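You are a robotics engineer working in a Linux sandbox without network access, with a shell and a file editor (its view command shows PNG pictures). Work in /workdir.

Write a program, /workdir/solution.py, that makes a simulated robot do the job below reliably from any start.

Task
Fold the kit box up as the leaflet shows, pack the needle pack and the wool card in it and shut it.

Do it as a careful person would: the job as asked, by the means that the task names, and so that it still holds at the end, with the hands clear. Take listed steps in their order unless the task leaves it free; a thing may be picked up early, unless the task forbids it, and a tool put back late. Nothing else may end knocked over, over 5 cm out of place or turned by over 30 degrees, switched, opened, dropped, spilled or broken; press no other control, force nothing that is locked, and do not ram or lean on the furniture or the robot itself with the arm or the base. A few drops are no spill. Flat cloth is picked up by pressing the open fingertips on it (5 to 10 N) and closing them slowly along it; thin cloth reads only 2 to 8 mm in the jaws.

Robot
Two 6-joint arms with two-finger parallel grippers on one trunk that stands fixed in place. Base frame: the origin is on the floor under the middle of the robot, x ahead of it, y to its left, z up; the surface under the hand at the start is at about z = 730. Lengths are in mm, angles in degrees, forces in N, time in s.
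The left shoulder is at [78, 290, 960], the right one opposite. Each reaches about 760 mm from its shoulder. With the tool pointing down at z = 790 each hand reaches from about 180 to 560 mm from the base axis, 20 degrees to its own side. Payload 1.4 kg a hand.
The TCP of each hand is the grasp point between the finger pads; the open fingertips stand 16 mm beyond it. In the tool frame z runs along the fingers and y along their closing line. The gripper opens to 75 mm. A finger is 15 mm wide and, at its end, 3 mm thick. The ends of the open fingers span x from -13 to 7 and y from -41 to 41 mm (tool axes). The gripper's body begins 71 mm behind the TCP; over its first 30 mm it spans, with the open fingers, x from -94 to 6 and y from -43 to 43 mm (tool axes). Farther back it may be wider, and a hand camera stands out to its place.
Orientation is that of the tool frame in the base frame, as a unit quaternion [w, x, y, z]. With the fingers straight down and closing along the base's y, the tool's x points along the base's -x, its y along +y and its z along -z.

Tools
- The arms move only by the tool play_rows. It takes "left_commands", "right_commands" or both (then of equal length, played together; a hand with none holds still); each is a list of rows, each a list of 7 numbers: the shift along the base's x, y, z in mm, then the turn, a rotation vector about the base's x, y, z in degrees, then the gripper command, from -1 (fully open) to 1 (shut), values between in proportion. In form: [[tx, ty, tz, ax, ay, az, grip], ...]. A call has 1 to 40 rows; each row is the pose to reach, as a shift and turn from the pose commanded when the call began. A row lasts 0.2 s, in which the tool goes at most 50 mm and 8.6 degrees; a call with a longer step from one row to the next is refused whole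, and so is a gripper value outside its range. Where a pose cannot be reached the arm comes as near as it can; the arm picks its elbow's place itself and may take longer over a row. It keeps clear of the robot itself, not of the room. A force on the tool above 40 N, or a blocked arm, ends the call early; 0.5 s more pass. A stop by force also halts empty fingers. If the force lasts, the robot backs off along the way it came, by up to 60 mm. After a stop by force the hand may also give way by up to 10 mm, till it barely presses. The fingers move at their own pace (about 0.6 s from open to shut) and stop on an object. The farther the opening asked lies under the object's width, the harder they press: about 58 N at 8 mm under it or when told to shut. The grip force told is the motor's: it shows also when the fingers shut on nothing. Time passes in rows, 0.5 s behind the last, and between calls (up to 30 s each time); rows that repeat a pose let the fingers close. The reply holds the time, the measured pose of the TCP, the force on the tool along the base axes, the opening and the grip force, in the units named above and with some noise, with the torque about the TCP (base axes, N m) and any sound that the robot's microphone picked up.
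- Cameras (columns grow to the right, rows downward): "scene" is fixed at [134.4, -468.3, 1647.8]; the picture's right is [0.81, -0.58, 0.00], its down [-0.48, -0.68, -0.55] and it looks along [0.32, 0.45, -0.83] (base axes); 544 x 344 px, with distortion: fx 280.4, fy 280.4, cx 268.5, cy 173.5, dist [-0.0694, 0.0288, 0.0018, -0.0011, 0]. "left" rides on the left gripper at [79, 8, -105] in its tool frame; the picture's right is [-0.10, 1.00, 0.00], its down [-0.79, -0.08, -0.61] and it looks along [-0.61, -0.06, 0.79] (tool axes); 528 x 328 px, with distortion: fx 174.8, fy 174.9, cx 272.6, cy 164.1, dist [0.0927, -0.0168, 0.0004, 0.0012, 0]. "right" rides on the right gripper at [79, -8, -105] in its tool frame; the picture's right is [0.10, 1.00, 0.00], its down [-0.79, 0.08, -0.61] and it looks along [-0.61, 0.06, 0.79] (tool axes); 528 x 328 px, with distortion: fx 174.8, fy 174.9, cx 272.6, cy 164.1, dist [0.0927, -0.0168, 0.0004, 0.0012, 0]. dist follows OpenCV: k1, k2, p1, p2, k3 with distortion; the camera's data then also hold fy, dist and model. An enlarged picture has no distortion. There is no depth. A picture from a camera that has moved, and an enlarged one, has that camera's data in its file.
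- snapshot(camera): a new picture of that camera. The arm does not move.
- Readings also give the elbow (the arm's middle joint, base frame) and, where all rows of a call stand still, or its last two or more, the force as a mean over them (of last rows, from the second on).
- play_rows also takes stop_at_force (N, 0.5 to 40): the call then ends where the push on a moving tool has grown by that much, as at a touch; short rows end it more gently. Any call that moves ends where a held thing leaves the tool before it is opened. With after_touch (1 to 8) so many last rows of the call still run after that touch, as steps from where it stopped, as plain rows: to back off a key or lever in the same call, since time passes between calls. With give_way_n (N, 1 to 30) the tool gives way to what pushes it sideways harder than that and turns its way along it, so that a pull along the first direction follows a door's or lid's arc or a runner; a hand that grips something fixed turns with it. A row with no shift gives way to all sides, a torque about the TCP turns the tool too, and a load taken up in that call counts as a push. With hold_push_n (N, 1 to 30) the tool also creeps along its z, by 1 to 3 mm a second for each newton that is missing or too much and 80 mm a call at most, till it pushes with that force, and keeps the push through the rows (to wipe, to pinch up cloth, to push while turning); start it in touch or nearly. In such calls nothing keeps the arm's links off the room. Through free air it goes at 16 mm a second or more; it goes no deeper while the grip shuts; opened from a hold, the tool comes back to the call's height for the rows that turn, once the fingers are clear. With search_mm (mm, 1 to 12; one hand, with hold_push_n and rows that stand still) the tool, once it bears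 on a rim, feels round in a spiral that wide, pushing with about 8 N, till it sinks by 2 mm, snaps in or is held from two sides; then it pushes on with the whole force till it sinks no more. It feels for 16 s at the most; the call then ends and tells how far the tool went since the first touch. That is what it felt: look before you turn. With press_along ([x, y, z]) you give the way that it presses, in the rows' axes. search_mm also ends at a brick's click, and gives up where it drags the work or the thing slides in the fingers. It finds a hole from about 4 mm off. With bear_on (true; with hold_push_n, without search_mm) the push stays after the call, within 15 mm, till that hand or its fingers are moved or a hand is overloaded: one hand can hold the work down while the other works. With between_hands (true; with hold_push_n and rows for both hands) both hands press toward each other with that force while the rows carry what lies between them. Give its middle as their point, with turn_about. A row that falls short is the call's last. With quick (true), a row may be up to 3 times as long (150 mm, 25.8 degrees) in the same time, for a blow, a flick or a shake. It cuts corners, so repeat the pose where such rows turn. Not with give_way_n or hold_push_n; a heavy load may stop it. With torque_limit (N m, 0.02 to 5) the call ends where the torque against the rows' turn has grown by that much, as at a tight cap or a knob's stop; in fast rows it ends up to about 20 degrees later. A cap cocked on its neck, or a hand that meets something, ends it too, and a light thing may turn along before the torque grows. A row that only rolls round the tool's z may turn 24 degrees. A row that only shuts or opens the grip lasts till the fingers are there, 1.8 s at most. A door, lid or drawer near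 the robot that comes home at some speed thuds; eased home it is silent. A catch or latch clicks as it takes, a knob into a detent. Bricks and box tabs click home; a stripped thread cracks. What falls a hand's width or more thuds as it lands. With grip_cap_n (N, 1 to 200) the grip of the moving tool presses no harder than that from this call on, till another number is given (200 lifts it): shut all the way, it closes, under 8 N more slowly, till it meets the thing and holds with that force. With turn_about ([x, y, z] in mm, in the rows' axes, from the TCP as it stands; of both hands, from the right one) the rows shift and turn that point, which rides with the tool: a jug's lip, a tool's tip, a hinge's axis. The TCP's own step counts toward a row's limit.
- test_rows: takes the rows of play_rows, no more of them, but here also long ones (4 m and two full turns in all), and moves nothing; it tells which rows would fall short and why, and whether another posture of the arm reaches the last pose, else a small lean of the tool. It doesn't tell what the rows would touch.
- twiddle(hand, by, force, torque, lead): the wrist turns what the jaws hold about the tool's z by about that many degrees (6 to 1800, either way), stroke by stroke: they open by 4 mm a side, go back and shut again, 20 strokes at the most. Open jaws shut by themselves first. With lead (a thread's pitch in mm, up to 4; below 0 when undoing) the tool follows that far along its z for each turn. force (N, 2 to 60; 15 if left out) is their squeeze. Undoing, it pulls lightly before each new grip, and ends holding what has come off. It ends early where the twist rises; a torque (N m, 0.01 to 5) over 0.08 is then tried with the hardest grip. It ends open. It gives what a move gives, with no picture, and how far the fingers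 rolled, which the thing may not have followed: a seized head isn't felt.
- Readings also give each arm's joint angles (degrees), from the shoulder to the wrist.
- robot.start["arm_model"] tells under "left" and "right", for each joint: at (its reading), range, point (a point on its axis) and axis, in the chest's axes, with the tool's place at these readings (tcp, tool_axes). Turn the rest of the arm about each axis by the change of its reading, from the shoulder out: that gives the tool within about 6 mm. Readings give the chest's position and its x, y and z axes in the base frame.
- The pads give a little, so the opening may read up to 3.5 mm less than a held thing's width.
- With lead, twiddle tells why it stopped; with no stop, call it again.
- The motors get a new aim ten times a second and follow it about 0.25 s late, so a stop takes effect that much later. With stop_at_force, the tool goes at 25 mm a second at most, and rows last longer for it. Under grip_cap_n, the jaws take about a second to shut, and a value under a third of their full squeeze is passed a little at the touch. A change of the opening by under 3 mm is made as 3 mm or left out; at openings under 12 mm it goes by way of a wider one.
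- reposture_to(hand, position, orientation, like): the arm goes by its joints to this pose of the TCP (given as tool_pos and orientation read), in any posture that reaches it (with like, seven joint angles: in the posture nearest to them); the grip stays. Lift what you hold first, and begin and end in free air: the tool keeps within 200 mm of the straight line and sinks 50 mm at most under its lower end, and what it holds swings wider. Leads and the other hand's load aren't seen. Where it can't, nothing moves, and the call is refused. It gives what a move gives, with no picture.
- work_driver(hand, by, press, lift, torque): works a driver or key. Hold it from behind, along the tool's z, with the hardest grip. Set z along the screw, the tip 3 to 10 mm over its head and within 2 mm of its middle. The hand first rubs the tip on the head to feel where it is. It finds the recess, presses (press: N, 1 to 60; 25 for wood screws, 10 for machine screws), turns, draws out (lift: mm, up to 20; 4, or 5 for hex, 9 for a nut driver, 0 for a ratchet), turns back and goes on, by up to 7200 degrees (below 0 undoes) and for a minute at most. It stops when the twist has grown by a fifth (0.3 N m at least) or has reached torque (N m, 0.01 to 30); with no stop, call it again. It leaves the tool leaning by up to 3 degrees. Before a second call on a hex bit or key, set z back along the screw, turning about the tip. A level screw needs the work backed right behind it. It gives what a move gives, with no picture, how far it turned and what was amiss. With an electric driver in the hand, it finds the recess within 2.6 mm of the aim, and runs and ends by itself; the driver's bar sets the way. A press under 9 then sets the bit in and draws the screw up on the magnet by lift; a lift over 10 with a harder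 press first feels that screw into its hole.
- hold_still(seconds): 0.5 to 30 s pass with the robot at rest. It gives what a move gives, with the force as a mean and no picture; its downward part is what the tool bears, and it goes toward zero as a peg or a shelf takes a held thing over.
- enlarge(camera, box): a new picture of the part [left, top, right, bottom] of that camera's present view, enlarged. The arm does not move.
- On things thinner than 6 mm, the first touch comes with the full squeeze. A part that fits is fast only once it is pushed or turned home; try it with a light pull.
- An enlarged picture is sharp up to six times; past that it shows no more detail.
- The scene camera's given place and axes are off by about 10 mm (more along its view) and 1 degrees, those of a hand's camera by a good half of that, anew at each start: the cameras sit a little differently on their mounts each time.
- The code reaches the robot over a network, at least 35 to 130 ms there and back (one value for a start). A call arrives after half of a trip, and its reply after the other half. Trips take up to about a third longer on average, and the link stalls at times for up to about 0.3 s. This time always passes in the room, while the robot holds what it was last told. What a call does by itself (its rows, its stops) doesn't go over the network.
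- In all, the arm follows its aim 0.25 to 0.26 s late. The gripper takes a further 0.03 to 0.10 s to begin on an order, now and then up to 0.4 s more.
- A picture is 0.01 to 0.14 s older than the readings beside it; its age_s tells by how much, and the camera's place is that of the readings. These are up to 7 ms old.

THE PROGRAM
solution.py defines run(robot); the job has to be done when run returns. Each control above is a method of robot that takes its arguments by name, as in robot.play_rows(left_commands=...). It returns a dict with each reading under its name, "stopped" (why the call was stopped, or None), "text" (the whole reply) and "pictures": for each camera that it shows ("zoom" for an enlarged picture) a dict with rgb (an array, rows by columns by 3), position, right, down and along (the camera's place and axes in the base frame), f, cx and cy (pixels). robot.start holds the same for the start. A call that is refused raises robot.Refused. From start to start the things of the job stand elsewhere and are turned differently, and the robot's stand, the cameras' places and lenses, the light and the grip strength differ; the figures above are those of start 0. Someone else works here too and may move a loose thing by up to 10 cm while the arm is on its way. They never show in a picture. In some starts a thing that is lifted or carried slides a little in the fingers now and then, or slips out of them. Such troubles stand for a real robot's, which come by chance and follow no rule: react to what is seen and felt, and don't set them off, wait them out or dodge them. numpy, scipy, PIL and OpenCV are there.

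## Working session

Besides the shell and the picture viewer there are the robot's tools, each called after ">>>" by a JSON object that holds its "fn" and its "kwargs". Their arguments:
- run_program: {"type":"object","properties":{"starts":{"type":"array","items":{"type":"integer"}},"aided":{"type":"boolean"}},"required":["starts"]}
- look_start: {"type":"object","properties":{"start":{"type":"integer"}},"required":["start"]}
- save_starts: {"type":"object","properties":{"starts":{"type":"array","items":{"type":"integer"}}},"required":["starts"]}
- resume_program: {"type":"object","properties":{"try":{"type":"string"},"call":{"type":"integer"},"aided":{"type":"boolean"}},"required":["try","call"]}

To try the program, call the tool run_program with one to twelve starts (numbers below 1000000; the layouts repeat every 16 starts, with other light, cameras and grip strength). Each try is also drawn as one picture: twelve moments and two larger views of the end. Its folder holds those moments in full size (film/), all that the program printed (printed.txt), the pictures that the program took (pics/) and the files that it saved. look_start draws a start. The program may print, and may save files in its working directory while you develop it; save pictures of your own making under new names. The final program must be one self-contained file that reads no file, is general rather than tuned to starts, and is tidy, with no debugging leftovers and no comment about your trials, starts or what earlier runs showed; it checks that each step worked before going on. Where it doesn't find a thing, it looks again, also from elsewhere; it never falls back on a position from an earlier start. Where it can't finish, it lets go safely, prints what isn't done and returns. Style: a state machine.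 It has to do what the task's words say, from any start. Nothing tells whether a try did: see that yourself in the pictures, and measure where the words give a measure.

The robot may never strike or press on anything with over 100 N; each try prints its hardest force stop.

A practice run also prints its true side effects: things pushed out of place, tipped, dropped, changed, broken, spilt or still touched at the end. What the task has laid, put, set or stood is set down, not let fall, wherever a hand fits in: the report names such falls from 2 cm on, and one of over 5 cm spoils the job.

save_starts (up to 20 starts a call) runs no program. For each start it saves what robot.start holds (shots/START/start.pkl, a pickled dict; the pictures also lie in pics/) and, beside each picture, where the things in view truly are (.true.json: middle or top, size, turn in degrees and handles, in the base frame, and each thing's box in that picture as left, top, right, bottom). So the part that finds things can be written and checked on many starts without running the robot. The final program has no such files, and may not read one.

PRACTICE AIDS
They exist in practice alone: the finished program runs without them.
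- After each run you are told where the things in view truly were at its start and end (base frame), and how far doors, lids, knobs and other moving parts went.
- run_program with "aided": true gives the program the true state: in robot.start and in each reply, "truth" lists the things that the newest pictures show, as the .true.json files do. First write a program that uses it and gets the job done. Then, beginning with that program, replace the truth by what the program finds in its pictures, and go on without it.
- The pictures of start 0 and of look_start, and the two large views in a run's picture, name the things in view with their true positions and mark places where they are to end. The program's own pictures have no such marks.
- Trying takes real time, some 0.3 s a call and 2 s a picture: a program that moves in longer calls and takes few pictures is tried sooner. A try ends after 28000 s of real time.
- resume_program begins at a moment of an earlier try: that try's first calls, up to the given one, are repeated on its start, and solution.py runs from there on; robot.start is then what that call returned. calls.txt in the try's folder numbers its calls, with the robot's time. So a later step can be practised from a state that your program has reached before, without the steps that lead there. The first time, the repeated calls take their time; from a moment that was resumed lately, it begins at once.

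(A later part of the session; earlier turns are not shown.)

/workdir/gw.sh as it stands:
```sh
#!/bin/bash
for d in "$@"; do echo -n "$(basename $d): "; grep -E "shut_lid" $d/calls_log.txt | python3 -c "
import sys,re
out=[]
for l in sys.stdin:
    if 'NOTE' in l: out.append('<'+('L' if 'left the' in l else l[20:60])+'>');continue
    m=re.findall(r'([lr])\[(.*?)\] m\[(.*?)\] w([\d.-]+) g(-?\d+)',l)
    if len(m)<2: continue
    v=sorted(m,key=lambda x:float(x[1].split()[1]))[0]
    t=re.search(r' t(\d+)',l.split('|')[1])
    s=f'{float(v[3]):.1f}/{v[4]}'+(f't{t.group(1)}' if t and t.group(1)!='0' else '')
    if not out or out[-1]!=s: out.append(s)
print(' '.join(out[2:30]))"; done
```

```bash
cd /workdir; cut -c1-200 runs/112_start124/log.txt; ./gw.sh runs/112_*; grep -E "shut/shut_lid" runs/112_start124/calls_log.txt | cut -c1-210 | head -50
```

```text
resumed /workdir/runs/109_start124/st_1978.8.pkl
  see r (410,-61,4) err[ 5.5  0.1 -1. ] bw=33/32 l=-4/-2 q0.93/328/2
== shut #985 t=2125.7 real=924 [404, -61] 5.0 t0 bw=32 fw=90 iw=86 lbe=93 lfe=90 llw=86 ls=90 lf=80 rbe=92 rfe=90 rlw=89 rs=90 wt=94
  shut_lid #985-1017
  see r (415,-70,3) err[ 8.1 -0.5  0.2] bw=39/40 l=42/41 q0.87/287/2
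  lead #1023-1030
  see l (405,-35,3) err[ 6.7 -2.4 -0.3] q0.88/121/1
  see r (405,-33,2) err[ 7.3 -0.3 -0.5] bw=40/40 l=40/42 q0.89/287/2
  shut_lid #1042-1071
  see r (406,-29,2) err[ 8.3 -0.9 -0. ] bw=41/42 l=47/46 q0.88/288/2
  TROUBLE Trouble('the lid does not go in') ['shut:2161', 'w:2232', 'shut_lid:1670']
  see r (407,-27,3) err[8.7 0.8 0.5] bw=45/49 l=54/52 q0.85/210/2
  TROUBLE Trouble('the lid does not go in') ['shut:2161', 'w:2232', 'shut_lid:1670']
  see r (404,-27,2) err[ 6.8 -1.2 -0.1] bw=52/52 l=54/54 q0.86/330/2
  TROUBLE Trouble('the lid does not go in') ['shut:2161', 'w:2232', 'shut_lid:1670']
  see r (403,-27,2) err[ 5.6 -1.1 -1.2] bw=98/28 l=82/50 q0.74/230/2
== inspect #1177 t=2477.4 real=1099 [397, -26] 3.0 t0 bw=28 fw=90 iw=86 lbe=95 lfe=90 llw=85 ls=90 l=50 lf=81 rbe=94 rfe=90 rlw=94 rs=91 wt=93
  mismatch -4479
  mismatch -2960
  mismatch -5369
  mismatch -4331
  mismatch -3803
  mismatch -1132
== leave_edge #1183 t=2488.7 real=1105 [397, -26] 3.0 t0 bw=28 fw=90 iw=86 lbe=95 lfe=90 llw=85 ls=90 l=50 lf=81 rbe=94 rfe=90 rlw=94 rs=91 wt=93
END None #1184 t=2493.0 real=1107 [397, -26] 3.0 t0 bw=28 fw=90 iw=86 lbe=95 lfe=90 llw=85 ls=90 l=50 lf=81 rbe=94 rfe=90 rlw=94 rs=91 wt=93 ([405.0, -67.0, 742.0], 3.0) ([399.0, -18.0, 743.0], -177.0
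112_start124: 0.0/42 12.1/0 12.1/1 12.1/0 12.5/3 12.5/4t1 12.5/3t1 12.5/4t1 12.1/1 12.1/0 11.7/0 12.1/1 12.1/0 74.9/0 12.9/0 0.0/44 12.1/0 12.9/3 12.5/4 12.9/3 12.9/4 12.5/1 12.1/0 11.7/0 12.1/0 74.5/0 13.3/0 0.0/42
   #988 shut/shut_lid:1651 l[  1.3 204.3  66.3] m[-1.3 -1.6 -0.1] w0.0 g0 F2 L5 r[-70.2  43.  109.9] m[ 0.4 -0.1  0.4] w74.9 g0 F1 L1 | [404, -61] 5.0 t0 bw=32 wt=94
   #990 shut/shut_lid:1654 l[  1.2 203.9  66.4] m[-1.2 -1.2 -0.2] w0.0 g0 F2 L4 r[  1.  -90.2  68. ] m[-1.   0.2  0.6] w0.0 g42 F1 L3 | [404, -61] 5.0 t0 bw=32 wt=94
   #991 shut/shut_lid:1654 l[  1.1 203.9  66.4] m[-1.1 -1.2 -0.2] w0.0 g0 F2 L4 r[  0.8 -89.7  67.1] m[-0.8 -0.3  1.5] w12.1 g0 F1 L2 | [404, -61] 5.0 t0 bw=32 wt=94
   #992 shut/shut_lid:1654 l[  1.1 203.9  66.4] m[-1.1 -1.2 -0.2] w0.0 g0 F1 L4 r[  0.9 -89.7  67.1] m[-0.9 -0.3  1.5] w12.1 g0 F2 L2 | [404, -61] 5.0 t0 bw=32 wt=94
   #998 shut/shut_lid:1657 l[ -5.2 202.5  64.9] m[5.2 0.2 1.2] w0.0 g0 F1 L2 r[  3.1 -74.6  50.7] m[-3.1 -0.9 -2.4] w12.1 g1 F2 L4 | [403, -56] 4.0 t0 bw=32 wt=93
   #999 shut/shut_lid:1658 l[ -5.2 202.4  64.9] m[5.2 0.2 1.2] w0.0 g0 F2 L2 r[  3.5 -74.2  47.5] m[-3.5 -1.8 -3.5] w12.1 g0 F2 L7 | [403, -56] 4.0 t0 bw=33 wt=93
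   #1000 shut/shut_lid:1659 l[ -5.2 202.5  65. ] m[5.2 0.2 1.1] w0.0 g0 F1 L2 r[  1.1 -76.2  40.9] m[-1.1 -1.8  4.3] w12.5 g3 F7 L33 | [403, -56] 4.0 t0 bw=33 wt=93
   #1001 shut/shut_lid:1660 l[ -7.9 174.1  63. ] m[ 7.9 -1.4  3.2] w0.0 g0 F1 L4 r[  1.1 -76.2  41. ] m[-1.1 -1.8  4.2] w12.5 g3 F7 L33 | [403, -56] 4.0 t0 bw=36 wt=93
   #1002 shut/shut_lid:1667 l[ -6.  130.8 101.3] m[ 6.  -1.5  3.5] w0.0 g0 F1 L9 r[  1.2 -76.2  41. ] m[-1.2 -1.8  4.2] w12.5 g3 F7 L32 | [403, -56] 4.0 t0 bw=63 wt=93
   #1003 shut/shut_lid:1667 l[ -6.9  69.9 112.9] m[ 6.9 -1.4  3.8] w0.0 g0 F4 L11 r[  0.9 -75.5  41. ] m[-0.9 -2.5  4.2] w12.5 g4 F8 L29 | [403, -56] 4.0 t1 bw=91 l=8 wt=93
   #1004 shut/shut_lid:1667 l[ -7.5  56.7 110.1] m[ 7.5 -6.3  1.9] w0.0 g0 F4 L17 r[  0.9 -75.5  41.1] m[-0.9 -2.5  4.1] w12.5 g4 F7 L29 | [403, -56] 4.0 t1 bw=91 l=20 wt=93
   #1005 shut/shut_lid:1667 l[ -7.2  42.9 103.5] m[ 7.2 -5.3  1.1] w0.0 g0 F3 L18 r[  0.9 -75.5  41. ] m[-0.9 -2.5  4.2] w12.5 g3 F8 L28 | [403, -56] 4.0 t1 bw=91 l=34 wt=93
   #1006 shut/shut_lid:1667 l[-7.5 32.5 92.5] m[ 7.5 -4.8  2.9] w0.0 g0 F5 L18 r[  0.9 -74.7  42. ] m[-0.9 -3.3  3.2] w12.5 g3 F5 L17 | [403, -56] 4.0 t1 bw=91 l=49 wt=94
   #1007 shut/shut_lid:1667 l[-7.  24.5 81.2] m[ 7.  -4.7  3.1] w0.0 g0 F3 L18 r[  1.  -74.6  41.9] m[-1.  -3.4  3.3] w12.5 g4 F4 L17 | [403, -56] 4.0 t1 bw=91 l=62 wt=94
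   #1008 shut/shut_lid:1667 l[-6.5 23.1 78.3] m[ 6.5 -3.9  5.1] w0.0 g0 F6 L17 r[  1.1 -74.   43.2] m[-1.1 -4.   3.8] w12.1 g1 F3 L4 | [403, -56] 4.0 t0 bw=91 l=64 wt=93
   #1009 shut/shut_lid:1667 l[-6.8 23.  77.8] m[ 6.8 -5.2  2.5] w0.0 g0 F7 L29 r[  1.4 -73.6  42.1] m[-1.4 -4.4  7.4] w12.1 g0 F3 L18 | [403, -56] 4.0 t0 bw=91 l=64 wt=93
   #1010 shut/shut_lid:1667 l[-6.3 19.8 57.6] m[ 6.3 -4.6 16.4] w0.0 g0 F13 L40 r[  1.4 -72.3  42.8] m[-1.4 -5.7  6.7] w11.7 g0 F6 L20 | [403, -55] 4.0 t0 bw=90 l=84 wt=93
   #1011 shut/shut_lid:1667 l[-6.4 21.1 55.8] m[ 6.4 -7.9 11.7] w0.0 g0 F14 L54 r[  0.8 -71.3  42.8] m[-0.8 -6.7  6.1] w12.1 g1 F3 L8 | [403, -55] 4.0 t0 bw=90 l=86 wt=93
   #1012 shut/shut_lid:1667 l[-6.7 20.9 55.8] m[ 6.7 -8.6  7.2] w0.0 g0 F14 L55 r[  1.2 -73.1  42.2] m[-1.2 -4.9  5.6] w12.1 g1 F1 L3 | [403, -55] 4.0 t0 bw=90 l=86 wt=93
   #1013 shut/shut_lid:1667 l[-6.7 20.4 56.3] m[ 6.7 -8.4  4.5] w0.0 g0 F10 L39 r[  2.  -73.6  47.4] m[-2.  -4.4 -3. ] w12.1 g0 F1 L3 | [403, -55] 4.0 t0 bw=90 l=86 wt=93
   #1014 shut/shut_lid:1672 l[-6.6 20.4 56.3] m[ 6.6 -8.4  4.5] w0.0 g0 F9 L39 r[   2.6 -100.7   70.6] m[-2.6 -2.9 -2.4] w12.1 g0 F1 L9 | [403, -55] 4.0 t0 bw=90 l=86 wt=93
   #1015 shut/shut_lid:1673 l[-6.7 20.  55.9] m[ 6.7 -8.5 -0.8] w0.0 g0 F14 L43 r[   2.8 -100.9   70.7] m[-2.8 -2.7 -2.5] w12.1 g0 F1 L9 | [403, -55] 4.0 t0 bw=91 l=85 wt=93
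   #1016 shut/shut_lid:1674 l[-6.8 20.  56. ] m[ 6.8 -8.5 -0.9] w0.0 g0 F13 L43 r[   3.  -100.9   70.9] m[-3.  -2.7 -2.7] w12.1 g0 F2 L8 | [403, -55] 4.0 t0 bw=91 l=85 wt=93
   #1044 shut/shut_lid:1651 l[ -0.2 153.9 105.4] m[ 0.2 -3.2 -3.7] w0.0 g10 F1 L11 r[-70.2  24.1 109.7] m[ 1.4 -0.3  0.6] w74.9 g0 F1 L7 | [398, -33] 3.0 t0 bw=40 l=42 wt=93
   #1046 shut/shut_lid:1654 l[ -1.2 153.4 104.7] m[ 1.2 -2.7 -3. ] w0.0 g10 F1 L10 r[  1.5 -88.4  67.1] m[-1.5 -1.6  1.5] w0.0 g44 F0 L2 | [398, -33] 3.0 t0 bw=40 l=42 wt=93
   #1047 shut/shut_lid:1654 l[ -1.3 153.4 104.6] m[ 1.3 -2.7 -2.9] w0.0 g10 F1 L10 r[  1.5 -88.4  67.1] m[-1.5 -1.6  1.5] w12.1 g0 F1 L2 | [398, -33] 3.0 t0 bw=40 l=42 wt=93
   #1048 shut/shut_lid:1654 l[ -1.4 153.3 104.6] m[ 1.4 -2.6 -2.9] w0.0 g11 F1 L10 r[  1.6 -88.4  67.1] m[-1.6 -1.6  1.5] w12.1 g0 F1 L2 | [398, -33] 3.0 t0 bw=40 l=42 wt=93
   #1052 shut/shut_lid:1657 l[  0.8 150.5 102. ] m[-0.8  0.2 -0.3] w0.0 g11 F1 L6 r[  1.2 -76.7  48.4] m[-1.2  1.2 -0.1] w12.1 g0 F1 L3 | [398, -31] 3.0 t0 bw=40 l=42 wt=93
   #1053 shut/shut_lid:1658 l[  0.8 150.5 102. ] m[-0.8  0.2 -0.3] w0.0 g10 F0 L6 r[  1.4 -76.4  44.1] m[-1.4  0.4 -0.1] w12.1 g0 F2 L7 | [398, -30] 3.0 t0 bw=40 l=42 wt=93
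   #1054 shut/shut_lid:1659 l[  0.9 150.4 102.1] m[-0.9  0.3 -0.4] w0.0 g10 F2 L6 r[  1.1 -78.   40.5] m[-1.1  0.   4.7] w12.9 g3 F9 L38 | [398, -30] 3.0 t0 bw=40 l=42 wt=93
   #1055 shut/shut_lid:1660 l[  0.6 121.6 102.6] m[-0.6 -0.8 -1. ] w0.0 g11 F2 L9 r[  1.1 -78.   40.6] m[-1.1 -0.   4.6] w12.5 g4 F7 L38 | [398, -30] 3.0 t0 bw=43 l=43 wt=93
   #1056 shut/shut_lid:1667 l[ -0.5  84.7 109.5] m[0.5 3.4 0.9] w0.0 g11 F5 L6 r[  1.1 -77.7  40.5] m[-1.1 -0.3  4.7] w12.9 g3 F8 L37 | [398, -30] 3.0 t0 bw=57 l=50 wt=93
   #1057 shut/shut_lid:1667 l[ -1.5  37.4 101.8] m[1.5 1.9 2.6] w0.0 g10 F3 L10 r[  1.  -77.3  40.5] m[-1.  -0.7  4.7] w12.9 g4 F9 L35 | [398, -30] 3.0 t0 bw=78 l=57 wt=93
   #1058 shut/shut_lid:1667 l[ -2.1  31.9 102.3] m[2.1 3.7 0.8] w0.0 g11 F2 L11 r[  1.  -77.3  40.5] m[-1.  -0.7  4.7] w12.9 g4 F9 L34 | [398, -30] 3.0 t0 bw=80 l=58 wt=93
   #1059 shut/shut_lid:1667 l[ -1.6  28.8 102.9] m[1.6 6.9 0.2] w0.0 g11 F2 L10 r[  1.2 -76.9  40.7] m[-1.2 -1.1  4.5] w12.9 g4 F9 L34 | [398, -30] 3.0 t0 bw=80 l=58 wt=93
   #1060 shut/shut_lid:1667 l[-0.9 19.1 95.3] m[0.9 8.6 0.2] w0.0 g10 F4 L11 r[  0.7 -76.1  41.6] m[-0.7 -1.9  3.6] w12.9 g4 F5 L22 | [398, -30] 3.0 t0 bw=83 l=63 wt=93
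   #1061 shut/shut_lid:1667 l[ 0.1 10.5 84.3] m[-0.1  9.3  0.1] w0.0 g11 F1 L11 r[  0.7 -76.1  41.5] m[-0.7 -1.9  3.7] w12.9 g4 F5 L22 | [398, -30] 3.0 t0 bw=85 l=71 wt=93
   #1062 shut/shut_lid:1667 l[-0.   9.3 82.2] m[ 0.  10.   1.1] w0.0 g10 F5 L12 r[  1.3 -75.6  42.9] m[-1.3 -2.4  4.1] w12.5 g1 F2 L3 | [398, -30] 3.0 t0 bw=85 l=72 wt=93
   #1063 shut/shut_lid:1667 l[-0.2  9.  81.7] m[ 0.2  8.7 -1.4] w0.0 g10 F5 L26 r[  1.4 -75.2  42. ] m[-1.4 -2.8  7.4] w12.1 g0 F3 L14 | [398, -30] 3.0 t0 bw=85 l=72 wt=93
   #1064 shut/shut_lid:1667 l[-0.7  9.4 58.4] m[ 0.7  5.7 15.7] w0.0 g11 F10 L34 r[  0.6 -69.5  44.1] m[-0.6 -8.5  5.4] w11.7 g0 F2 L12 | [397, -24] 3.0 t0 bw=87 l=88 wt=93
   #1065 shut/shut_lid:1667 l[-0.7 10.1 57.4] m[ 0.7  3.1 10.1] w0.0 g10 F14 L51 r[  0.7 -70.1  44.6] m[-0.7 -7.9  4.3] w12.1 g0 F1 L5 | [397, -24] 3.0 t0 bw=87 l=88 wt=93
   #1066 shut/shut_lid:1667 l[-0.9 10.2 57.1] m[0.9 2.1 5.9] w0.0 g10 F14 L54 r[ -0.1 -71.5  44.3] m[ 0.1 -6.5  3.5] w12.1 g0 F1 L5 | [397, -24] 3.0 t0 bw=88 l=88 wt=93
   #1067 shut/shut_lid:1667 l[-1.2  9.4 57.9] m[1.2 2.6 2.8] w0.0 g10 F10 L39 r[  1.3 -74.6  45.4] m[-1.3 -3.4 -1. ] w12.1 g0 F1 L6 | [397, -24] 3.0 t0 bw=88 l=88 wt=93
   #1068 shut/shut_lid:1672 l[-1.2  9.4 57.9] m[1.2 2.6 2.8] w0.0 g11 F8 L39 r[   0.  -102.7   66.9] m[-0.  -0.9  1.3] w12.1 g0 F1 L10 | [397, -24] 3.0 t0 bw=88 l=88 wt=93
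   #1069 shut/shut_lid:1673 l[-1.2  9.5 57.9] m[ 1.2  2.1 -2.8] w0.0 g11 F10 L41 r[   0.2 -102.7   67. ] m[-0.2 -0.9  1.3] w12.1 g0 F1 L10 | [397, -24] 3.0 t0 bw=88 l=88 wt=93
   #1070 shut/shut_lid:1674 l[-1.3  9.5 57.9] m[ 1.3  2.  -2.8] w0.0 g11 F11 L41 r[   0.4 -102.7   67.2] m[-0.4 -0.9  1. ] w12.1 g0 F1 L9 | [397, -24] 3.0 t0 bw=88 l=88 wt=93
   #1079 shut/shut_lid:1651 l[  0.6 147.2 105.2] m[-0.6 -4.5 -2.8] w0.0 g11 F1 L11 r[-80.7  12.1 118.9] m[1.7 0.6 2.1] w74.5 g0 F1 L4 | [398, -28] 2.0 t0 bw=42 l=46 wt=93
   #1082 shut/shut_lid:1654 l[  0.  146.8 104.7] m[-0.  -4.1 -2.3] w0.0 g11 F1 L10 r[ -0.9 -88.5  66.5] m[ 0.9 -1.5  2.1] w0.0 g42 F2 L3 | [398, -28] 2.0 t0 bw=42 l=46 wt=93
   #1083 shut/shut_lid:1654 l[ -0.1 146.8 104.6] m[ 0.1 -4.2 -2.2] w0.0 g10 F2 L10 r[  0.1 -88.6  67.6] m[-0.1 -1.4  1. ] w12.1 g0 F1 L3 | [398, -28] 2.0 t0 bw=42 l=46 wt=93
   #1084 shut/shut_lid:1654 l[ -0.1 146.8 104.6] m[ 0.1 -4.2 -2.2] w0.0 g11 F1 L10 r[  0.1 -88.6  67.6] m[-0.1 -1.4  1. ] w12.1 g0 F1 L3 | [398, -28] 2.0 t0 bw=42 l=46 wt=93
```

View /workdir/runs/112_start124/film.png

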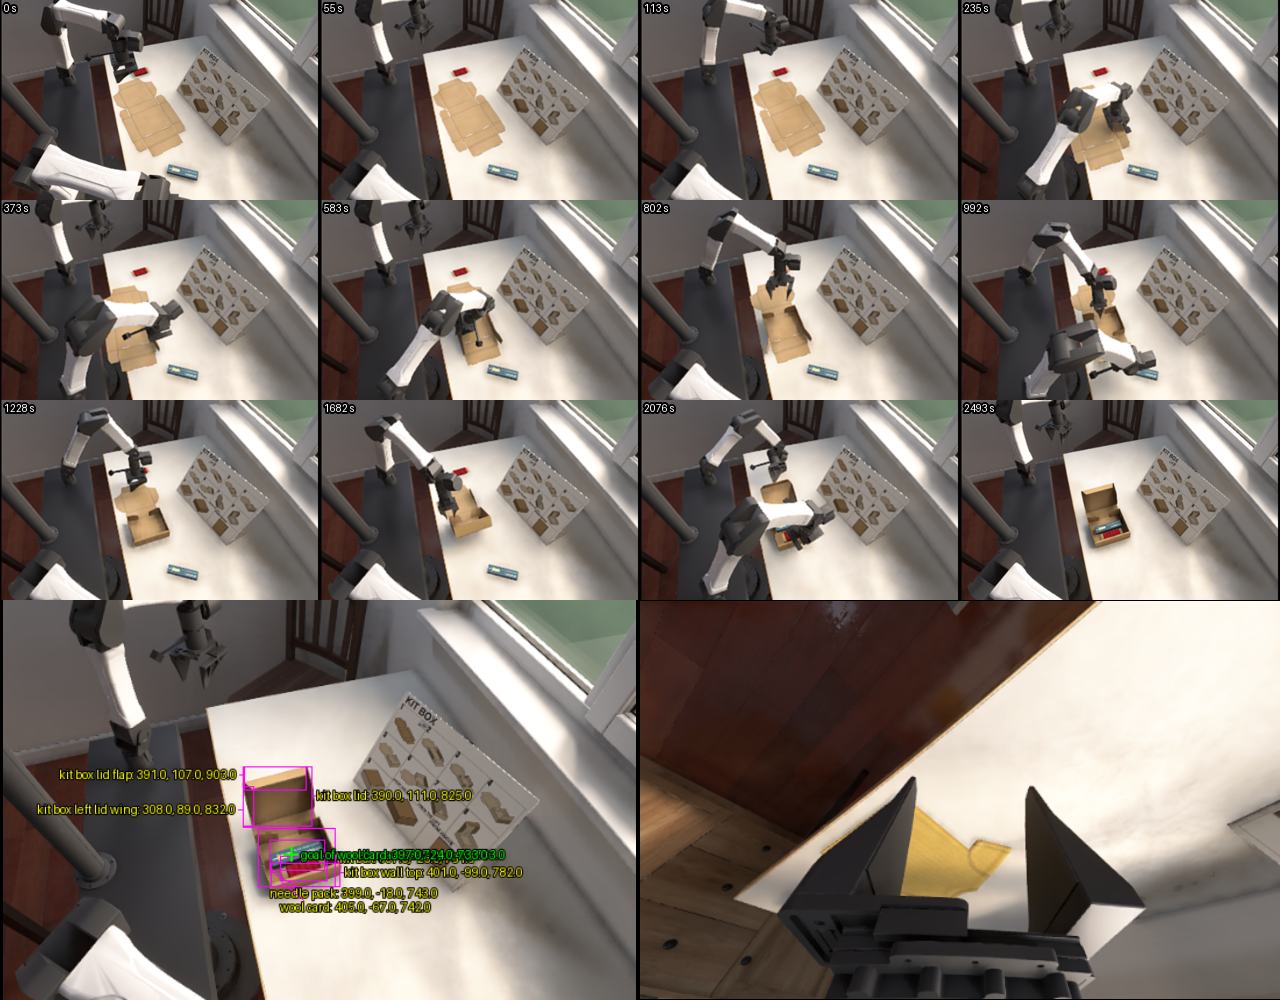

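```bash
cd /workdir; grep -E "shut/shut_lid" runs/112_start124/calls_log.txt | cut -c1-210 | sed -n '51,110p' | grep -v ":165[0-8]"; cat src/d_see.py
```

```text
   #1091 shut/shut_lid:1659 l[  0.7 142.1 102.9] m[-0.7  0.6 -0.5] w0.0 g11 F2 L8 r[ -2.2 -78.3  40.6] m[2.2 0.3 4.5] w12.5 g4 F8 L39 | [398, -26] 2.0 t0 bw=42 l=46 wt=93
   #1092 shut/shut_lid:1660 l[  0.4 110.6 102.7] m[-0.4  2.  -0.3] w0.0 g11 F2 L7 r[ -2.2 -78.3  40.6] m[2.2 0.3 4.5] w12.5 g4 F8 L40 | [398, -26] 2.0 t0 bw=45 l=48 wt=93
   #1093 shut/shut_lid:1667 l[  0.1  77.4 108.6] m[-0.1  3.6 -0. ] w0.0 g11 F3 L6 r[ -2.3 -78.4  40.4] m[2.3 0.4 4.7] w12.9 g4 F8 L38 | [398, -26] 2.0 t0 bw=59 l=54 wt=93
   #1094 shut/shut_lid:1667 l[ -1.2  59.7 104.5] m[  1.2 -26.2  -4.8] w0.0 g10 F10 L37 r[ -2.5 -77.9  40.3] m[ 2.5 -0.1  4.8] w12.9 g4 F8 L36 | [398, -26] 2.0 t0 bw=64 l=60 wt=93
   #1095 shut/shut_lid:1667 l[ -1.6  57.4 104.2] m[  1.6 -27.2  -6.1] w0.0 g11 F11 L41 r[ -2.7 -77.9  40.4] m[ 2.7 -0.1  4.7] w12.9 g4 F10 L35 | [398, -27] 2.0 t0 bw=65 l=59 wt=93
   #1096 shut/shut_lid:1667 l[ -1.6  56.2 104.3] m[  1.6 -26.1  -6.2] w0.0 g11 F11 L42 r[ -2.7 -77.9  40.3] m[ 2.7 -0.1  4.8] w12.9 g4 F9 L34 | [398, -27] 2.0 t0 bw=66 l=59 wt=93
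   #1097 shut/shut_lid:1667 l[ -1.2  54.4 104.2] m[  1.2 -26.7  -8.8] w0.0 g10 F12 L45 r[ -2.8 -77.3  41.3] m[ 2.8 -0.7  3.9] w12.9 g4 F8 L22 | [398, -27] 2.0 t0 bw=67 l=58 wt=93
   #1098 shut/shut_lid:1667 l[ -1.7  51.5 103.6] m[  1.7 -31.7 -19.2] w0.0 g10 F18 L54 r[ -2.8 -77.3  41.3] m[ 2.8 -0.7  3.9] w12.9 g3 F7 L22 | [398, -28] 2.0 t0 bw=68 l=58 wt=93
   #1099 shut/shut_lid:1669 l[ -1.3 110.   99.9] m[1.3 2.6 2.5] w0.0 g11 F2 L3 r[ -2.9 -77.2  41.3] m[ 2.9 -0.8  3.9] w12.9 g4 F7 L22 | [398, -28] 2.0 t0 bw=52 l=54 wt=93
   #1124 shut/shut_lid:1659 l[ -1.2 127.  101.4] m[1.2 0.2 2. ] w0.0 g11 F1 L8 r[ -0.9 -78.9  41.1] m[0.9 0.9 4.1] w12.5 g3 F7 L37 | [397, -25] 2.0 t0 bw=49 l=52 wt=93
   #1125 shut/shut_lid:1660 l[ -2.1 100.1 101.7] m[ 2.1 -3.   1.7] w0.0 g10 F2 L8 r[ -1.1 -78.9  40.9] m[1.1 0.9 4.3] w12.5 g3 F7 L37 | [397, -25] 2.0 t0 bw=49 l=52 wt=93
   #1126 shut/shut_lid:1667 l[ -0.4  73.4 103.7] m[ 0.4 -0.5  1.7] w0.0 g11 F4 L8 r[ -1.  -78.8  40.7] m[1.  0.8 4.5] w12.5 g4 F8 L35 | [397, -25] 2.0 t0 bw=61 l=56 wt=93
   #1127 shut/shut_lid:1667 l[ -2.1  60.8 100.3] m[  2.1 -33.1  -7. ] w0.0 g11 F12 L42 r[ -1.  -78.8  40.6] m[1.  0.8 4.5] w12.5 g3 F8 L34 | [397, -25] 2.0 t0 bw=64 l=60 wt=93
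   #1128 shut/shut_lid:1667 l[ -2.3  58.8 100.2] m[  2.3 -34.3  -8.6] w0.0 g11 F14 L46 r[ -1.1 -78.7  40.5] m[1.1 0.7 4.7] w12.9 g4 F9 L33 | [397, -26] 2.0 t0 bw=65 l=59 wt=93
   #1129 shut/shut_lid:1667 l[ -2.2  57.8 100.3] m[  2.2 -33.3  -8.8] w0.0 g10 F13 L48 r[ -1.2 -78.6  40.6] m[1.2 0.6 4.6] w12.9 g4 F9 L32 | [397, -26] 2.0 t0 bw=66 l=59 wt=93
   #1130 shut/shut_lid:1667 l[ -2.3  56.9 100.1] m[  2.3 -32.4  -8.6] w0.0 g10 F13 L48 r[ -1.1 -77.7  41.8] m[ 1.1 -0.3  3.4] w12.9 g5 F6 L20 | [397, -26] 2.0 t0 bw=66 l=59 wt=93
   #1131 shut/shut_lid:1667 l[-2.2 55.1 99.9] m[  2.2 -35.3 -15.6] w0.0 g10 F17 L55 r[ -1.2 -77.7  41.5] m[ 1.2 -0.3  3.6] w12.9 g4 F7 L20 | [397, -26] 2.0 t0 bw=67 l=58 wt=93
   #1132 shut/shut_lid:1669 l[-1.6 95.2 99.3] m[1.6 2.  4.1] w0.0 g10 F2 L3 r[ -1.3 -77.8  41.6] m[ 1.3 -0.2  3.5] w12.9 g4 F7 L20 | [397, -26] 2.0 t0 bw=52 l=54 wt=93
   #1158 shut/shut_lid:1659 l[  0.6 115.7 104.5] m[-0.6 -0.6  0.8] w0.0 g11 F2 L8 r[  0.9 -78.6  40.5] m[-0.9  0.6  4.7] w12.5 g4 F8 L38 | [397, -24] 2.0 t0 bw=51 l=53 wt=93
   #1159 shut/shut_lid:1660 l[  1.   87.9 106.6] m[-1.  -2.8 -1.2] w0.0 g10 F3 L9 r[  0.6 -78.1  40.5] m[-0.6  0.1  4.7] w12.5 g3 F7 L38 | [397, -24] 2.0 t0 bw=54 l=55 wt=93
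   #1160 shut/shut_lid:1667 l[  1.2  73.2 106. ] m[-1.2  0.2 -0.4] w0.0 g11 F2 L8 r[  0.7 -78.1  40.5] m[-0.7  0.1  4.7] w12.9 g4 F8 L37 | [397, -24] 2.0 t0 bw=60 l=56 wt=93
   #1161 shut/shut_lid:1667 l[ -0.2  60.8 102.3] m[  0.2 -32.7  -8.5] w0.0 g10 F12 L42 r[  0.9 -77.9  40.6] m[-0.9 -0.1  4.6] w12.9 g4 F8 L36 | [397, -24] 2.0 t0 bw=63 l=60 wt=93
   #1162 shut/shut_lid:1667 l[ -0.1  57.4 102.4] m[  0.1 -32.6 -10.3] w0.0 g10 F13 L45 r[ -0.3 -78.4  40.5] m[0.3 0.4 4.7] w12.9 g4 F10 L34 | [397, -27] 2.0 t0 bw=64 l=60 wt=93
   #1163 shut/shut_lid:1667 l[ -0.   56.2 102.6] m[  0.  -31.3 -10.5] w0.0 g10 F11 L46 r[ -0.3 -78.4  40.5] m[0.3 0.4 4.7] w12.9 g4 F8 L33 | [397, -27] 2.0 t0 bw=65 l=59 wt=93
   #1164 shut/shut_lid:1667 l[ -0.1  55.2 102.5] m[  0.1 -30.3 -10.4] w0.0 g10 F16 L46 r[ -0.4 -77.3  41.6] m[ 0.4 -0.7  3.5] w12.9 g4 F6 L21 | [397, -27] 2.0 t0 bw=66 l=59 wt=93
   #1165 shut/shut_lid:1667 l[ -0.1  54.1 102. ] m[  0.1 -34.3 -17.6] w0.0 g10 F15 L54 r[ -0.4 -77.5  41.3] m[ 0.4 -0.5  3.9] w12.9 g4 F7 L20 | [397, -27] 2.0 t0 bw=66 l=59 wt=93
   #1166 shut/shut_lid:1669 l[ -1.7  84.4 103.2] m[1.7 0.7 2.2] w0.0 g11 F3 L3 r[ -0.6 -77.3  41.4] m[ 0.6 -0.7  3.7] w12.9 g4 F6 L20 | [397, -27] 2.0 t0 bw=54 l=55 wt=93


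# ---------------------------------------------------------------- seeing

FINGER = vec((7, 0, 17), (-7, 0, 17), (7, 4, 17), (-7, 4, 17), (-58, 0, -28), (-58, 14, -28), (7, 28, -48),
             (-62, 28, -48), (7, 0, -72), (-95, 0, -72), (-95, 30, -72), (7, 30, -72))
PALM = vec(*product((7, -95), (60, -60), (-66, -100)))
APEXES = vec((5.5, -39.6, 15.5), (5.5, 39.6, 15.5))
CAMERA_DOUBT = (1.0, 0.25)   # mm and degrees, once the arms are calibrated
EDGE_NOISE = 3.0             # variance of an edge point, in pixels squared

# length, width and height of each thing, and the length of its coloured part
THINGS = {"wool card": (110, 51, 18, 86), "needle pack": (135, 36, 20, 135)}
Patch = namedtuple("Patch", "place heading area cut whole")


def behind(balls, origin, rays):
    """Which rays from a point meet one of these balls."""
    centres = balls[:, :3] - origin
    along = np.maximum(rays / np.linalg.norm(rays, axis=-1, keepdims=True) @ centres.T, 0)
    return ((centres ** 2).sum(1) - along ** 2 < balls[:, 3] ** 2).any(-1)


class View:
    """A picture of a hand camera, freed of distortion, with the arm's reading at that moment."""

    def __init__(self, arm, picture, other_arm, table_edge=-np.inf):
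        self.arm, self.q, self.play = arm, arm.q, arm.play
        p, R = arm.reading
        self.mount = (R.T @ (picture["position"] - p),
                      R.T @ np.column_stack([picture[axis] for axis in ("right", "down", "along")]))
        self.f, self.centre = picture["f"], vec(picture["cx"], picture["cy"])
        given, plain = (vec((self.f, 0, self.centre[0]), (0, fy, self.centre[1]), (0, 0, 1))
                        for fy in (picture.get("fy", self.f), self.f))
        source = cv2.GaussianBlur(picture["rgb"].astype("f4"), (0, 0), 0.6)
        maps = cv2.initUndistortRectifyMap(given, vec(*picture.get("dist", np.zeros(5))), None, plain,
                                           source.shape[1::-1], cv2.CV_32FC1)
        rgb = cv2.remap(source, *maps, cv2.INTER_LINEAR, borderValue=(np.nan,) * 3)
        hidden = np.isnan(rgb[..., 0]).astype("u1")
        finger = FINGER + (0, arm.width / 2, 0)
        for part in (finger, finger * (1, -1, 1), PALM):
            cv2.fillConvexPoly(hidden, cv2.convexHull(self.pixels(part, self.mounted(arm.errors)).astype("i4")), 1)
        self.free = cv2.dilate(hidden, np.ones((7, 7)), borderValue=1) == 0
        camera = self.camera()
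        pixels = np.dstack(np.indices(hidden.shape)[::-1])
        self.open = self.free & ~behind(other_arm, camera[0], self.rays(pixels, camera))
        self.rgb = np.nan_to_num(rgb) + 3
        self.sort_colours(self.open & (self.on_plane(pixels, TABLE, camera)[..., 0] > table_edge))

    def sort_colours(self, inland):
        """Balance the colours on the white table, and mark what is table, card, wool and needle pack.

        Card counts only over the table, since a wooden floor has the same colour.
        """
        light = self.rgb.mean(2)
        grey = inland & (np.ptp(self.rgb, axis=2) < 0.3 * light) & (light > 0.5 * np.percentile(light, 95))
        white = np.full(3, 200.0)
        if grey.sum() > 500:
            warmth = (self.rgb[..., 0] - self.rgb[..., 2]) / (3 * light)
            white = np.median(self.rgb[grey & (warmth < np.percentile(warmth[grey], 12) + 0.04)], axis=0)
        red, green, blue = np.moveaxis(self.rgb / white, 2, 0)
        self.light = (red + green + blue) / 3
        self.tint = (red - blue) / (3 * self.light)
        self.table = self.open & (self.light > 0.45) & (abs(self.tint) < 0.055)
        self.card = inland & (self.light > 0.2) & (self.tint > 0.08) & (1 - blue / green > 0.8 * (1 - green / red))
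        self.things = {"wool card": self.open & (red > 0.2) & (green < 0.42 * red) & (blue > green),
                       "needle pack": self.open & (green > 0.2) & (self.tint < -0.06) & (green > 1.14 * red)}

    def imagined(self, aim):
        """This view as it would be framed from another pose."""
        view = copy.copy(self)
        view.q, view.play = self.arm.joints(aim)[0], 0
        return view

    def mounted(self, errors):
        return self.mount[0] + errors[12:15], turn(errors[15:]) @ self.mount[1]

    def camera(self, errors=None):
        """The camera's place and axes in the base frame."""
        errors = self.arm.errors if errors is None else errors
        (p, R), (place, axes) = self.arm.true_pose(self.q, self.play, errors), self.mounted(errors)
        return p + R @ place, R @ axes

    def pixels(self, points, camera):
        local = (points - camera[0]) @ camera[1]
        return local[..., :2] / np.maximum(local[..., 2:], 3) * self.f + self.centre

    def rays(self, pixels, camera):
        return (pixels - self.centre) / self.f @ camera[1][:, :2].T + camera[1][:, 2]

    def on_plane(self, pixels, height, camera):
        rays = self.rays(pixels, camera)
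        return camera[0] + rays * (height - camera[0][2]) / np.minimum(rays[..., 2:], -0.05)

    @staticmethod
    def sample(image, pixels, order=0):
        return map_coordinates(image, [pixels[..., 1], pixels[..., 0]], order=order)

    def drawn(self, box, camera, scale=1):
        """Where the box would show in this picture."""
        points, _, normals = box.rim
        image = np.zeros([scale * n for n in self.open.shape], "u1")
        for face in (-CARD / 2, CARD / 2):
            corners = (((self.pixels(points + face * normals, camera) + 0.5) * scale - 0.5) * 8).astype("i4")
            for outline in np.split(corners, np.flatnonzero(np.diff(RIM_PANEL)) + 1):
                cv2.fillPoly(image, [outline], 1, shift=3)
        return image.view(bool)

    def mismatch(self, box, camera):
        drawn = self.drawn(box, camera)
        return np.count_nonzero(drawn & self.table) - np.count_nonzero(drawn & self.card)

    def outline(self, box, camera):
        """The rim points that would show against the table: their numbers, places, pixels and normals."""
        points, outward, normals = box.rim
        along = np.cross(normals, outward)
        across = np.cross(along, points - camera[0])
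        across *= np.sign((across * outward).sum(1))[:, None]
        points = points + CARD / 2 * np.sign((across * normals).sum(1))[:, None] * normals
        at = self.pixels(points, camera)
        normal = (self.pixels(points + along, camera) - at)[:, ::-1] * (1, -1)
        normal *= np.sign((normal * (self.pixels(points + 1e-2 * across, camera) - at)).sum(1))[:, None]
        normal /= np.linalg.norm(normal, axis=1)[:, None] + 1e-9
        drawn, seen = self.drawn(box, camera, 3), outward.any(1) & ((points - camera[0]) @ camera[1][:, 2] > 20)
        for step in (1, 2.5, 4):
            seen &= ~self.sample(drawn, (at + step * normal + 0.5) * 3 - 0.5)
        for step in (-3, 3):
            seen &= self.sample(self.free, at + step * normal)
        return np.flatnonzero(seen), points[seen], at[seen], normal[seen]

    def edges(self, at, normal, reach):
        """How far along its normal the card's edge lies from each pixel (nan if none), and which can be judged."""
        steps = np.arange(-reach - 1.5, reach + 1.6, 0.5)
        line = at[:, None] + steps[:, None] * normal[:, None]
        tint, light = self.sample(self.tint, line, 1), self.sample(self.light * self.open, line, 1)
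        drop = (tint[:, :-4] - tint[:, 4:]) * (light[:, 4:] > 0.33) * (light[:, :-4] > 0.12)
        best = drop[:, 1:-1].argmax(1) + 1
        before, peak, after = (drop[np.arange(len(best)), best + i] for i in (-1, 0, 1))
        offset = steps[best + 2] + 0.25 * (before - after) / np.minimum(before - 2 * peak + after, -1e-6)
        offset[(peak < 0.025) | (abs(offset) > reach + 0.5)] = np.nan
        return offset, self.sample(self.table | self.card, at + 3.5 * normal) & self.sample(self.open, at - 3 * normal)

    def slopes(self, points, at, normal, camera, rates):
        """How outline pixels move along their normals with the box's unknowns, and with the camera's pose."""
        rays = points - camera[0]
        gradient = np.column_stack([self.f * normal, ((self.centre - at) * normal).sum(1)]) @ camera[1].T
        gradient /= (rays @ camera[1][:, 2])[:, None]
        return np.einsum("knj,nj->nk", rates, gradient), -np.hstack([gradient, np.radians(np.cross(rays, gradient))])

    def find(self, name, level=TABLE):
        """The patches of a thing's colour that lie on the table or on the card."""
        _, width, height, length = THINGS[name]
        camera, patches = self.camera(), []
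        mask = cv2.morphologyEx(self.things[name].astype("u1"), cv2.MORPH_CLOSE, np.ones((5, 5)))
        for contour in cv2.findContours(mask, cv2.RETR_EXTERNAL, cv2.CHAIN_APPROX_SIMPLE)[0]:
            hull = cv2.convexHull(contour)
            if cv2.contourArea(hull) < 40:
                continue
            blob = cv2.fillConvexPoly(np.zeros_like(mask), hull, 1)
            ring, surround = (cv2.dilate(blob, np.ones((size, size))) > blob for size in (9, 27))
            foot, top = (cv2.convexHull(self.on_plane(hull[:, 0], z, camera)[:, :2].astype("f4"))
                         for z in (level, level + height))
            area, shape = cv2.intersectConvexConvex(foot, top)
            if 300 < area < 1.6 * length * width and np.mean((self.table | self.card)[surround]) > 0.3:
                middle, size, angle = cv2.minAreaRect(shape)
                cut = self.open[ring].mean() < 0.97
                whole = not cut and abs(max(size) - length) < 16 and height - 6 < min(size) < width + 12
                patches.append(Patch(vec(*middle, level), angle + 90 * (size[1] > size[0]), area, cut, whole))
        return [patch for patch in patches if patch.place[0] < 800 and abs(patch.place[1]) < 750]

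    def shift_of(self, name, patch):
        """How far the part of a thing that shows lies from where a patch has it."""
        _, width, height, length = THINGS[name]
        cells = vec(*product(range(-110, 111, 4), range(-60, 61, 4), [height]))
        pixels = self.pixels(patch.place + cells @ turn(Z * patch.heading).T, self.camera())
        expected = self.sample(self.open, pixels) & np.all(2 * abs(cells[:, :2]) < (length, width), axis=1)
        found = self.sample(self.things[name], pixels)
        if found.sum() <= 0.4 * expected.sum() or not expected.any():
            return np.inf
        return np.linalg.norm(np.subtract(*[np.percentile(cells[part], (2, 98), axis=0).mean(0)
                                            for part in (found, expected)]))


class Fit:
    """The box laid into views. Unknowns: the box's place, crease angles, and a shift and turn of each camera."""

    def __init__(self, views, box, creases=(), place=(10, 10, 4), camera=CAMERA_DOUBT):
        self.views, self.prior, self.names = views, box, list(creases)
        self.cameras = [view.camera() for view in views]
        self.size = 3 + len(self.names)
        self.spread = vec(*place, *[creases[name] for name in self.names], *np.repeat(camera * len(views), 3))
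        self.values = np.zeros(len(self.spread))
        self.covariance = np.diag(self.spread[:self.size] ** 2)
        self.share, self.count = 0.0, 0

    def model(self, values):
        old = self.prior
        angles = {name: old.angles[name] + value for name, value in zip(self.names, values[3:])}
        return (Box(*(vec(old.x, old.y, old.yaw) + values[:3]), {**old.angles, **angles}),
                [(place + change[:3], turn(change[3:]) @ axes)
                 for (place, axes), change in zip(self.cameras, values[self.size:].reshape(-1, 6))])

    @property
    def box(self):
        return self.model(self.values)[0]

    def rates(self):
        """How the rim points move with each unknown of the box."""
        steps = 0.01 * np.eye(len(self.values))[:self.size]
        return (vec(*[self.model(self.values + step)[0].rim[0] for step in steps]) - self.box.rim[0]) / 0.01

    def cost(self, values):
        box, cameras = self.model(values)
        return (sum(view.mismatch(box, camera) for view, camera in zip(self.views, cameras))
                + 8 * np.sum((values / self.spread) ** 2))

    def is_sound(self):
        """Whether most of the outline was found, and little bare table shows inside it."""
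        box, cameras = self.model(self.values)
        inside = [(view.drawn(box, camera), view) for view, camera in zip(self.views, cameras)]
        table, card = (sum(np.count_nonzero(drawn & getattr(view, kind)) for drawn, view in inside)
                       for kind in ("table", "card"))
        return self.share >= 0.7 and table < 0.25 * card

    def search(self, steps=(1, 0.5, 0.25)):
        """Match areas: scan each doubtful crease, then creep downhill in steps that are shares of each spread."""
        axes, best = np.diag(self.spread), self.cost(self.values)
        for share in steps:
            for sweep in range(12):
                start = best
                for i in np.flatnonzero(self.spread >= 3):
                    scan = 3 <= i < self.size and self.spread[i] > 10 and share == 1 and sweep < 2
                    trials = [self.values + move * axes[i]
                              for move in (np.linspace(-5, 2.5, 31) if scan else (-share, share))]
                    costs = [self.cost(trial) for trial in trials]
                    if min(costs) < best:
                        best, self.values = min(costs), trials[np.argmin(costs)]
                if best > start - 3:
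                    break
        return self

    def refine(self, reaches=(8, 5, 3, 2, 2)):
        """Match edges. Notes the share of the outline that was found, and the doubt that is left."""
        stiffness = np.diag(EDGE_NOISE / self.spread ** 2)
        for reach in reaches:
            (box, cameras), rates, parts = self.model(self.values), self.rates(), []
            for view, camera in zip(self.views, cameras):
                index, points, at, normal = view.outline(box, camera)
                offset, clear = view.edges(at, normal, reach)
                parts.append([part[clear]
                              for part in (-offset, *view.slopes(points, at, normal, camera, rates[:, index]))])
            misses, by_box, by_camera = zip(*parts)
            miss, slopes = np.concatenate(misses), np.hstack([np.vstack(by_box), block_diag(*by_camera)])
            for _ in range(4):
                weight = np.nan_to_num(1 / (1 + (miss / max(0.6, reach / 4)) ** 2))
                normal = slopes.T @ (slopes * weight[:, None]) + stiffness
                step = -np.linalg.solve(normal, slopes.T @ np.nan_to_num(weight * miss) + stiffness @ self.values)
                self.values += step
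                miss = miss + slopes @ step
        self.count = np.count_nonzero(abs(miss) < 1.2)
        self.share = self.count / max(len(miss), 1)
        self.covariance = EDGE_NOISE * np.linalg.inv(normal)[:self.size, :self.size]
        return self

    def foresee(self, views, other_arm, table_edge):
        """For each imagined view: the doubt that it would leave, and how much of the outline it would show."""
        box, rates, results = self.box, self.rates(), []
        known = block_diag(np.linalg.inv(self.covariance), np.diag(np.repeat(CAMERA_DOUBT, 3) ** -2))
        for view in views:
            camera = view.camera()
            index, points, at, normal = view.outline(box, camera)
            clear = view.on_plane(at + 4 * normal, TABLE, camera)[:, 0] > table_edge
            clear &= ~behind(other_arm, camera[0], points - camera[0])
            slopes = np.hstack(view.slopes(points, at, normal, camera, rates[:, index]))[clear]
            variances = np.diag(np.linalg.inv(known + slopes.T @ slopes / EDGE_NOISE))
            results.append((np.sqrt(variances[:self.size]), clear.sum()))
        return results


CELL = 5.0
GRID = np.dstack([*np.meshgrid(np.arange(100, 900, CELL), np.arange(-700, 700, CELL), indexing="ij"),
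                  np.full((160, 280), TABLE)])


def from_above(views, kind):
    """In how many views each cell of the table's plane shows as table, as card, or at all (open)."""
    return sum(view.sample(getattr(view, kind), view.pixels(GRID, view.camera())).astype("f4") for view in views)


def find_blank(views):
    """The place and turn at which the flat blank best covers the card that is seen."""
    evidence, finds = from_above(views, "card") - from_above(views, "table"), []
    for yaw in range(-180, 180, 6):
        shape = np.zeros((151, 151), "u1")
        for *_, outline in PANELS.values():
            corners = vec(*outline) @ turn(Z * yaw)[:2, :2].T / CELL + 75
            cv2.fillPoly(shape, [corners[:, ::-1].round().astype("i4")], 1)
        weights = 1.6 * shape - 0.6 * cv2.dilate(shape, np.ones((15, 15)))
        score = cv2.filter2D(evidence, -1, weights.astype("f4"), borderType=cv2.BORDER_CONSTANT)
        finds.append((score.max(), *GRID.reshape(-1, 3)[score.argmax(), :2], yaw))
    return Box(*max(finds)[1:])


def find_moved(views, boxes):
    """Of these boxes, shifted and turned by up to a hand's breadth or so, the one that covers the card best."""
    fits = [Fit(views, box, place=(40, 40, 16)).search((1, 0.5, 0.25, 0.12)) for box in boxes]
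    return min(fits, key=lambda fit: fit.cost(fit.values)).box


def find_lost(views, box):
    """A partly folded box anywhere on the table."""
    evidence = cv2.blur(from_above(views, "card") - from_above(views, "table"), (31, 31))
    x, y, _ = GRID.reshape(-1, 3)[evidence.argmax()] - box.cloud.mean(0) + box.place(0, 0)
    return find_moved(views, [box, *[Box(x, y, box.yaw + turned, box.angles) for turned in (-50, 0, 50)]])


def find_table_edge(views, box):
    """The x at which the white table begins. Where that does not show, as far as the flat blank reaches."""
    blank = cv2.convexHull(((box.cloud[:, 1::-1] - GRID[0, 0, 1::-1]) / CELL).astype("i4"))
    bare = (abs(GRID[..., 1]) < 320) & (cv2.fillConvexPoly(np.zeros(GRID.shape[:2], "u1"), blank, 1) == 0)
    white, seen = (np.convolve((from_above(views, kind) * bare).sum(1), np.ones(5), "valid")
                   for kind in ("table", "open"))
    xs = GRID[5:-4, 0, 0]
    step = (white[5:] / (seen[5:] + 50) - (white[:-5] + 50) / (seen[:-5] + 50)) * (xs < box.x - 80)
    return xs[step.argmax()] if step.max() > 0.25 else box.cloud[:, 0].min()


def find_apexes(views):
    """The pixels of the two fingertips, which alone are dark in all views of one camera."""
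    still, finds, zoom = np.percentile([view.rgb.max(2) for view in views], 85, axis=0), [], 8
    for u, v in views[0].pixels(APEXES, views[0].mount).astype(int) - 25:
        window = still[v:v + 55, u:u + 51]
        level = 0.45 * np.percentile(window, 5) + 0.55 * np.median(window[:12])
        dark = cv2.resize(window, None, fx=zoom, fy=zoom, interpolation=cv2.INTER_CUBIC) < level
        _, labels, stats, _ = cv2.connectedComponentsWithStats(dark.astype("u1"))
        rows, columns = np.nonzero(labels == 1 + np.argmax(stats[1:, cv2.CC_STAT_AREA]))
        finds.append((u + (columns[rows < rows.min() + 1.5 * zoom].mean() + 0.5) / zoom - 0.5,
                      v + rows.min() / zoom - 0.5))
    return vec(*finds)


class Calibration:
    """Both arms' errors and the blank's place, from the camera poses that pictures of the flat blank tell."""

    SPREAD = np.tile(np.repeat((2, 2, 8, 1, 6, 0.7), 3), 2)

    def __init__(self, arms, box):
        self.arms, self.box, self.sightings, self.apexes = arms, box, [], {}

    def add(self, view):
        """Note where the camera is on the blank. False if the blank does not show well."""
        fit = Fit([view], self.box, place=(0.01,) * 3, camera=(10, 3)).search().refine()
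        if fit.share < 0.85 or fit.count < 110:
            return False
        (place, axes), (R, t) = fit.model(fit.values)[1][0], self.box.frames["floor"]
        self.sightings.append((view, R.T @ (place - t), R.T @ axes))
        return True

    def misses(self, values):
        errors, (R, t) = dict(zip(HANDS, values[3:].reshape(2, 18))), Box(*values[:3]).frames["floor"]
        parts = []
        for view, on_blank, turned in self.sightings:
            place, axes = view.camera(errors[view.arm.hand])
            parts += [place + 250 * axes[:, 2] - t - R @ (on_blank + 250 * turned[:, 2]),
                      4 * rotvec(axes @ (R @ turned).T)]
        for hand, (view, found) in self.apexes.items():
            parts.append(5 * (view.pixels(APEXES, view.mounted(errors[hand])) - found).ravel())
        return np.concatenate([*parts, values[3:] / self.SPREAD])

    def solve(self):
        """Update the arms and the blank. Gives the miss of each sighting, in mm."""
        start = np.concatenate([(self.box.x, self.box.y, self.box.yaw), *[self.arms[hand].errors for hand in HANDS]])
        result = least_squares(self.misses, start, loss="soft_l1", f_scale=2, x_scale="jac", max_nfev=15)
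        self.box = Box(*result.x[:3])
        for hand, errors in zip(HANDS, result.x[3:].reshape(2, 18)):
            self.arms[hand].errors = errors
            self.arms[hand].rest()
        return np.linalg.norm(result.fun[:6 * len(self.sightings)].reshape(-1, 6), axis=1)
```

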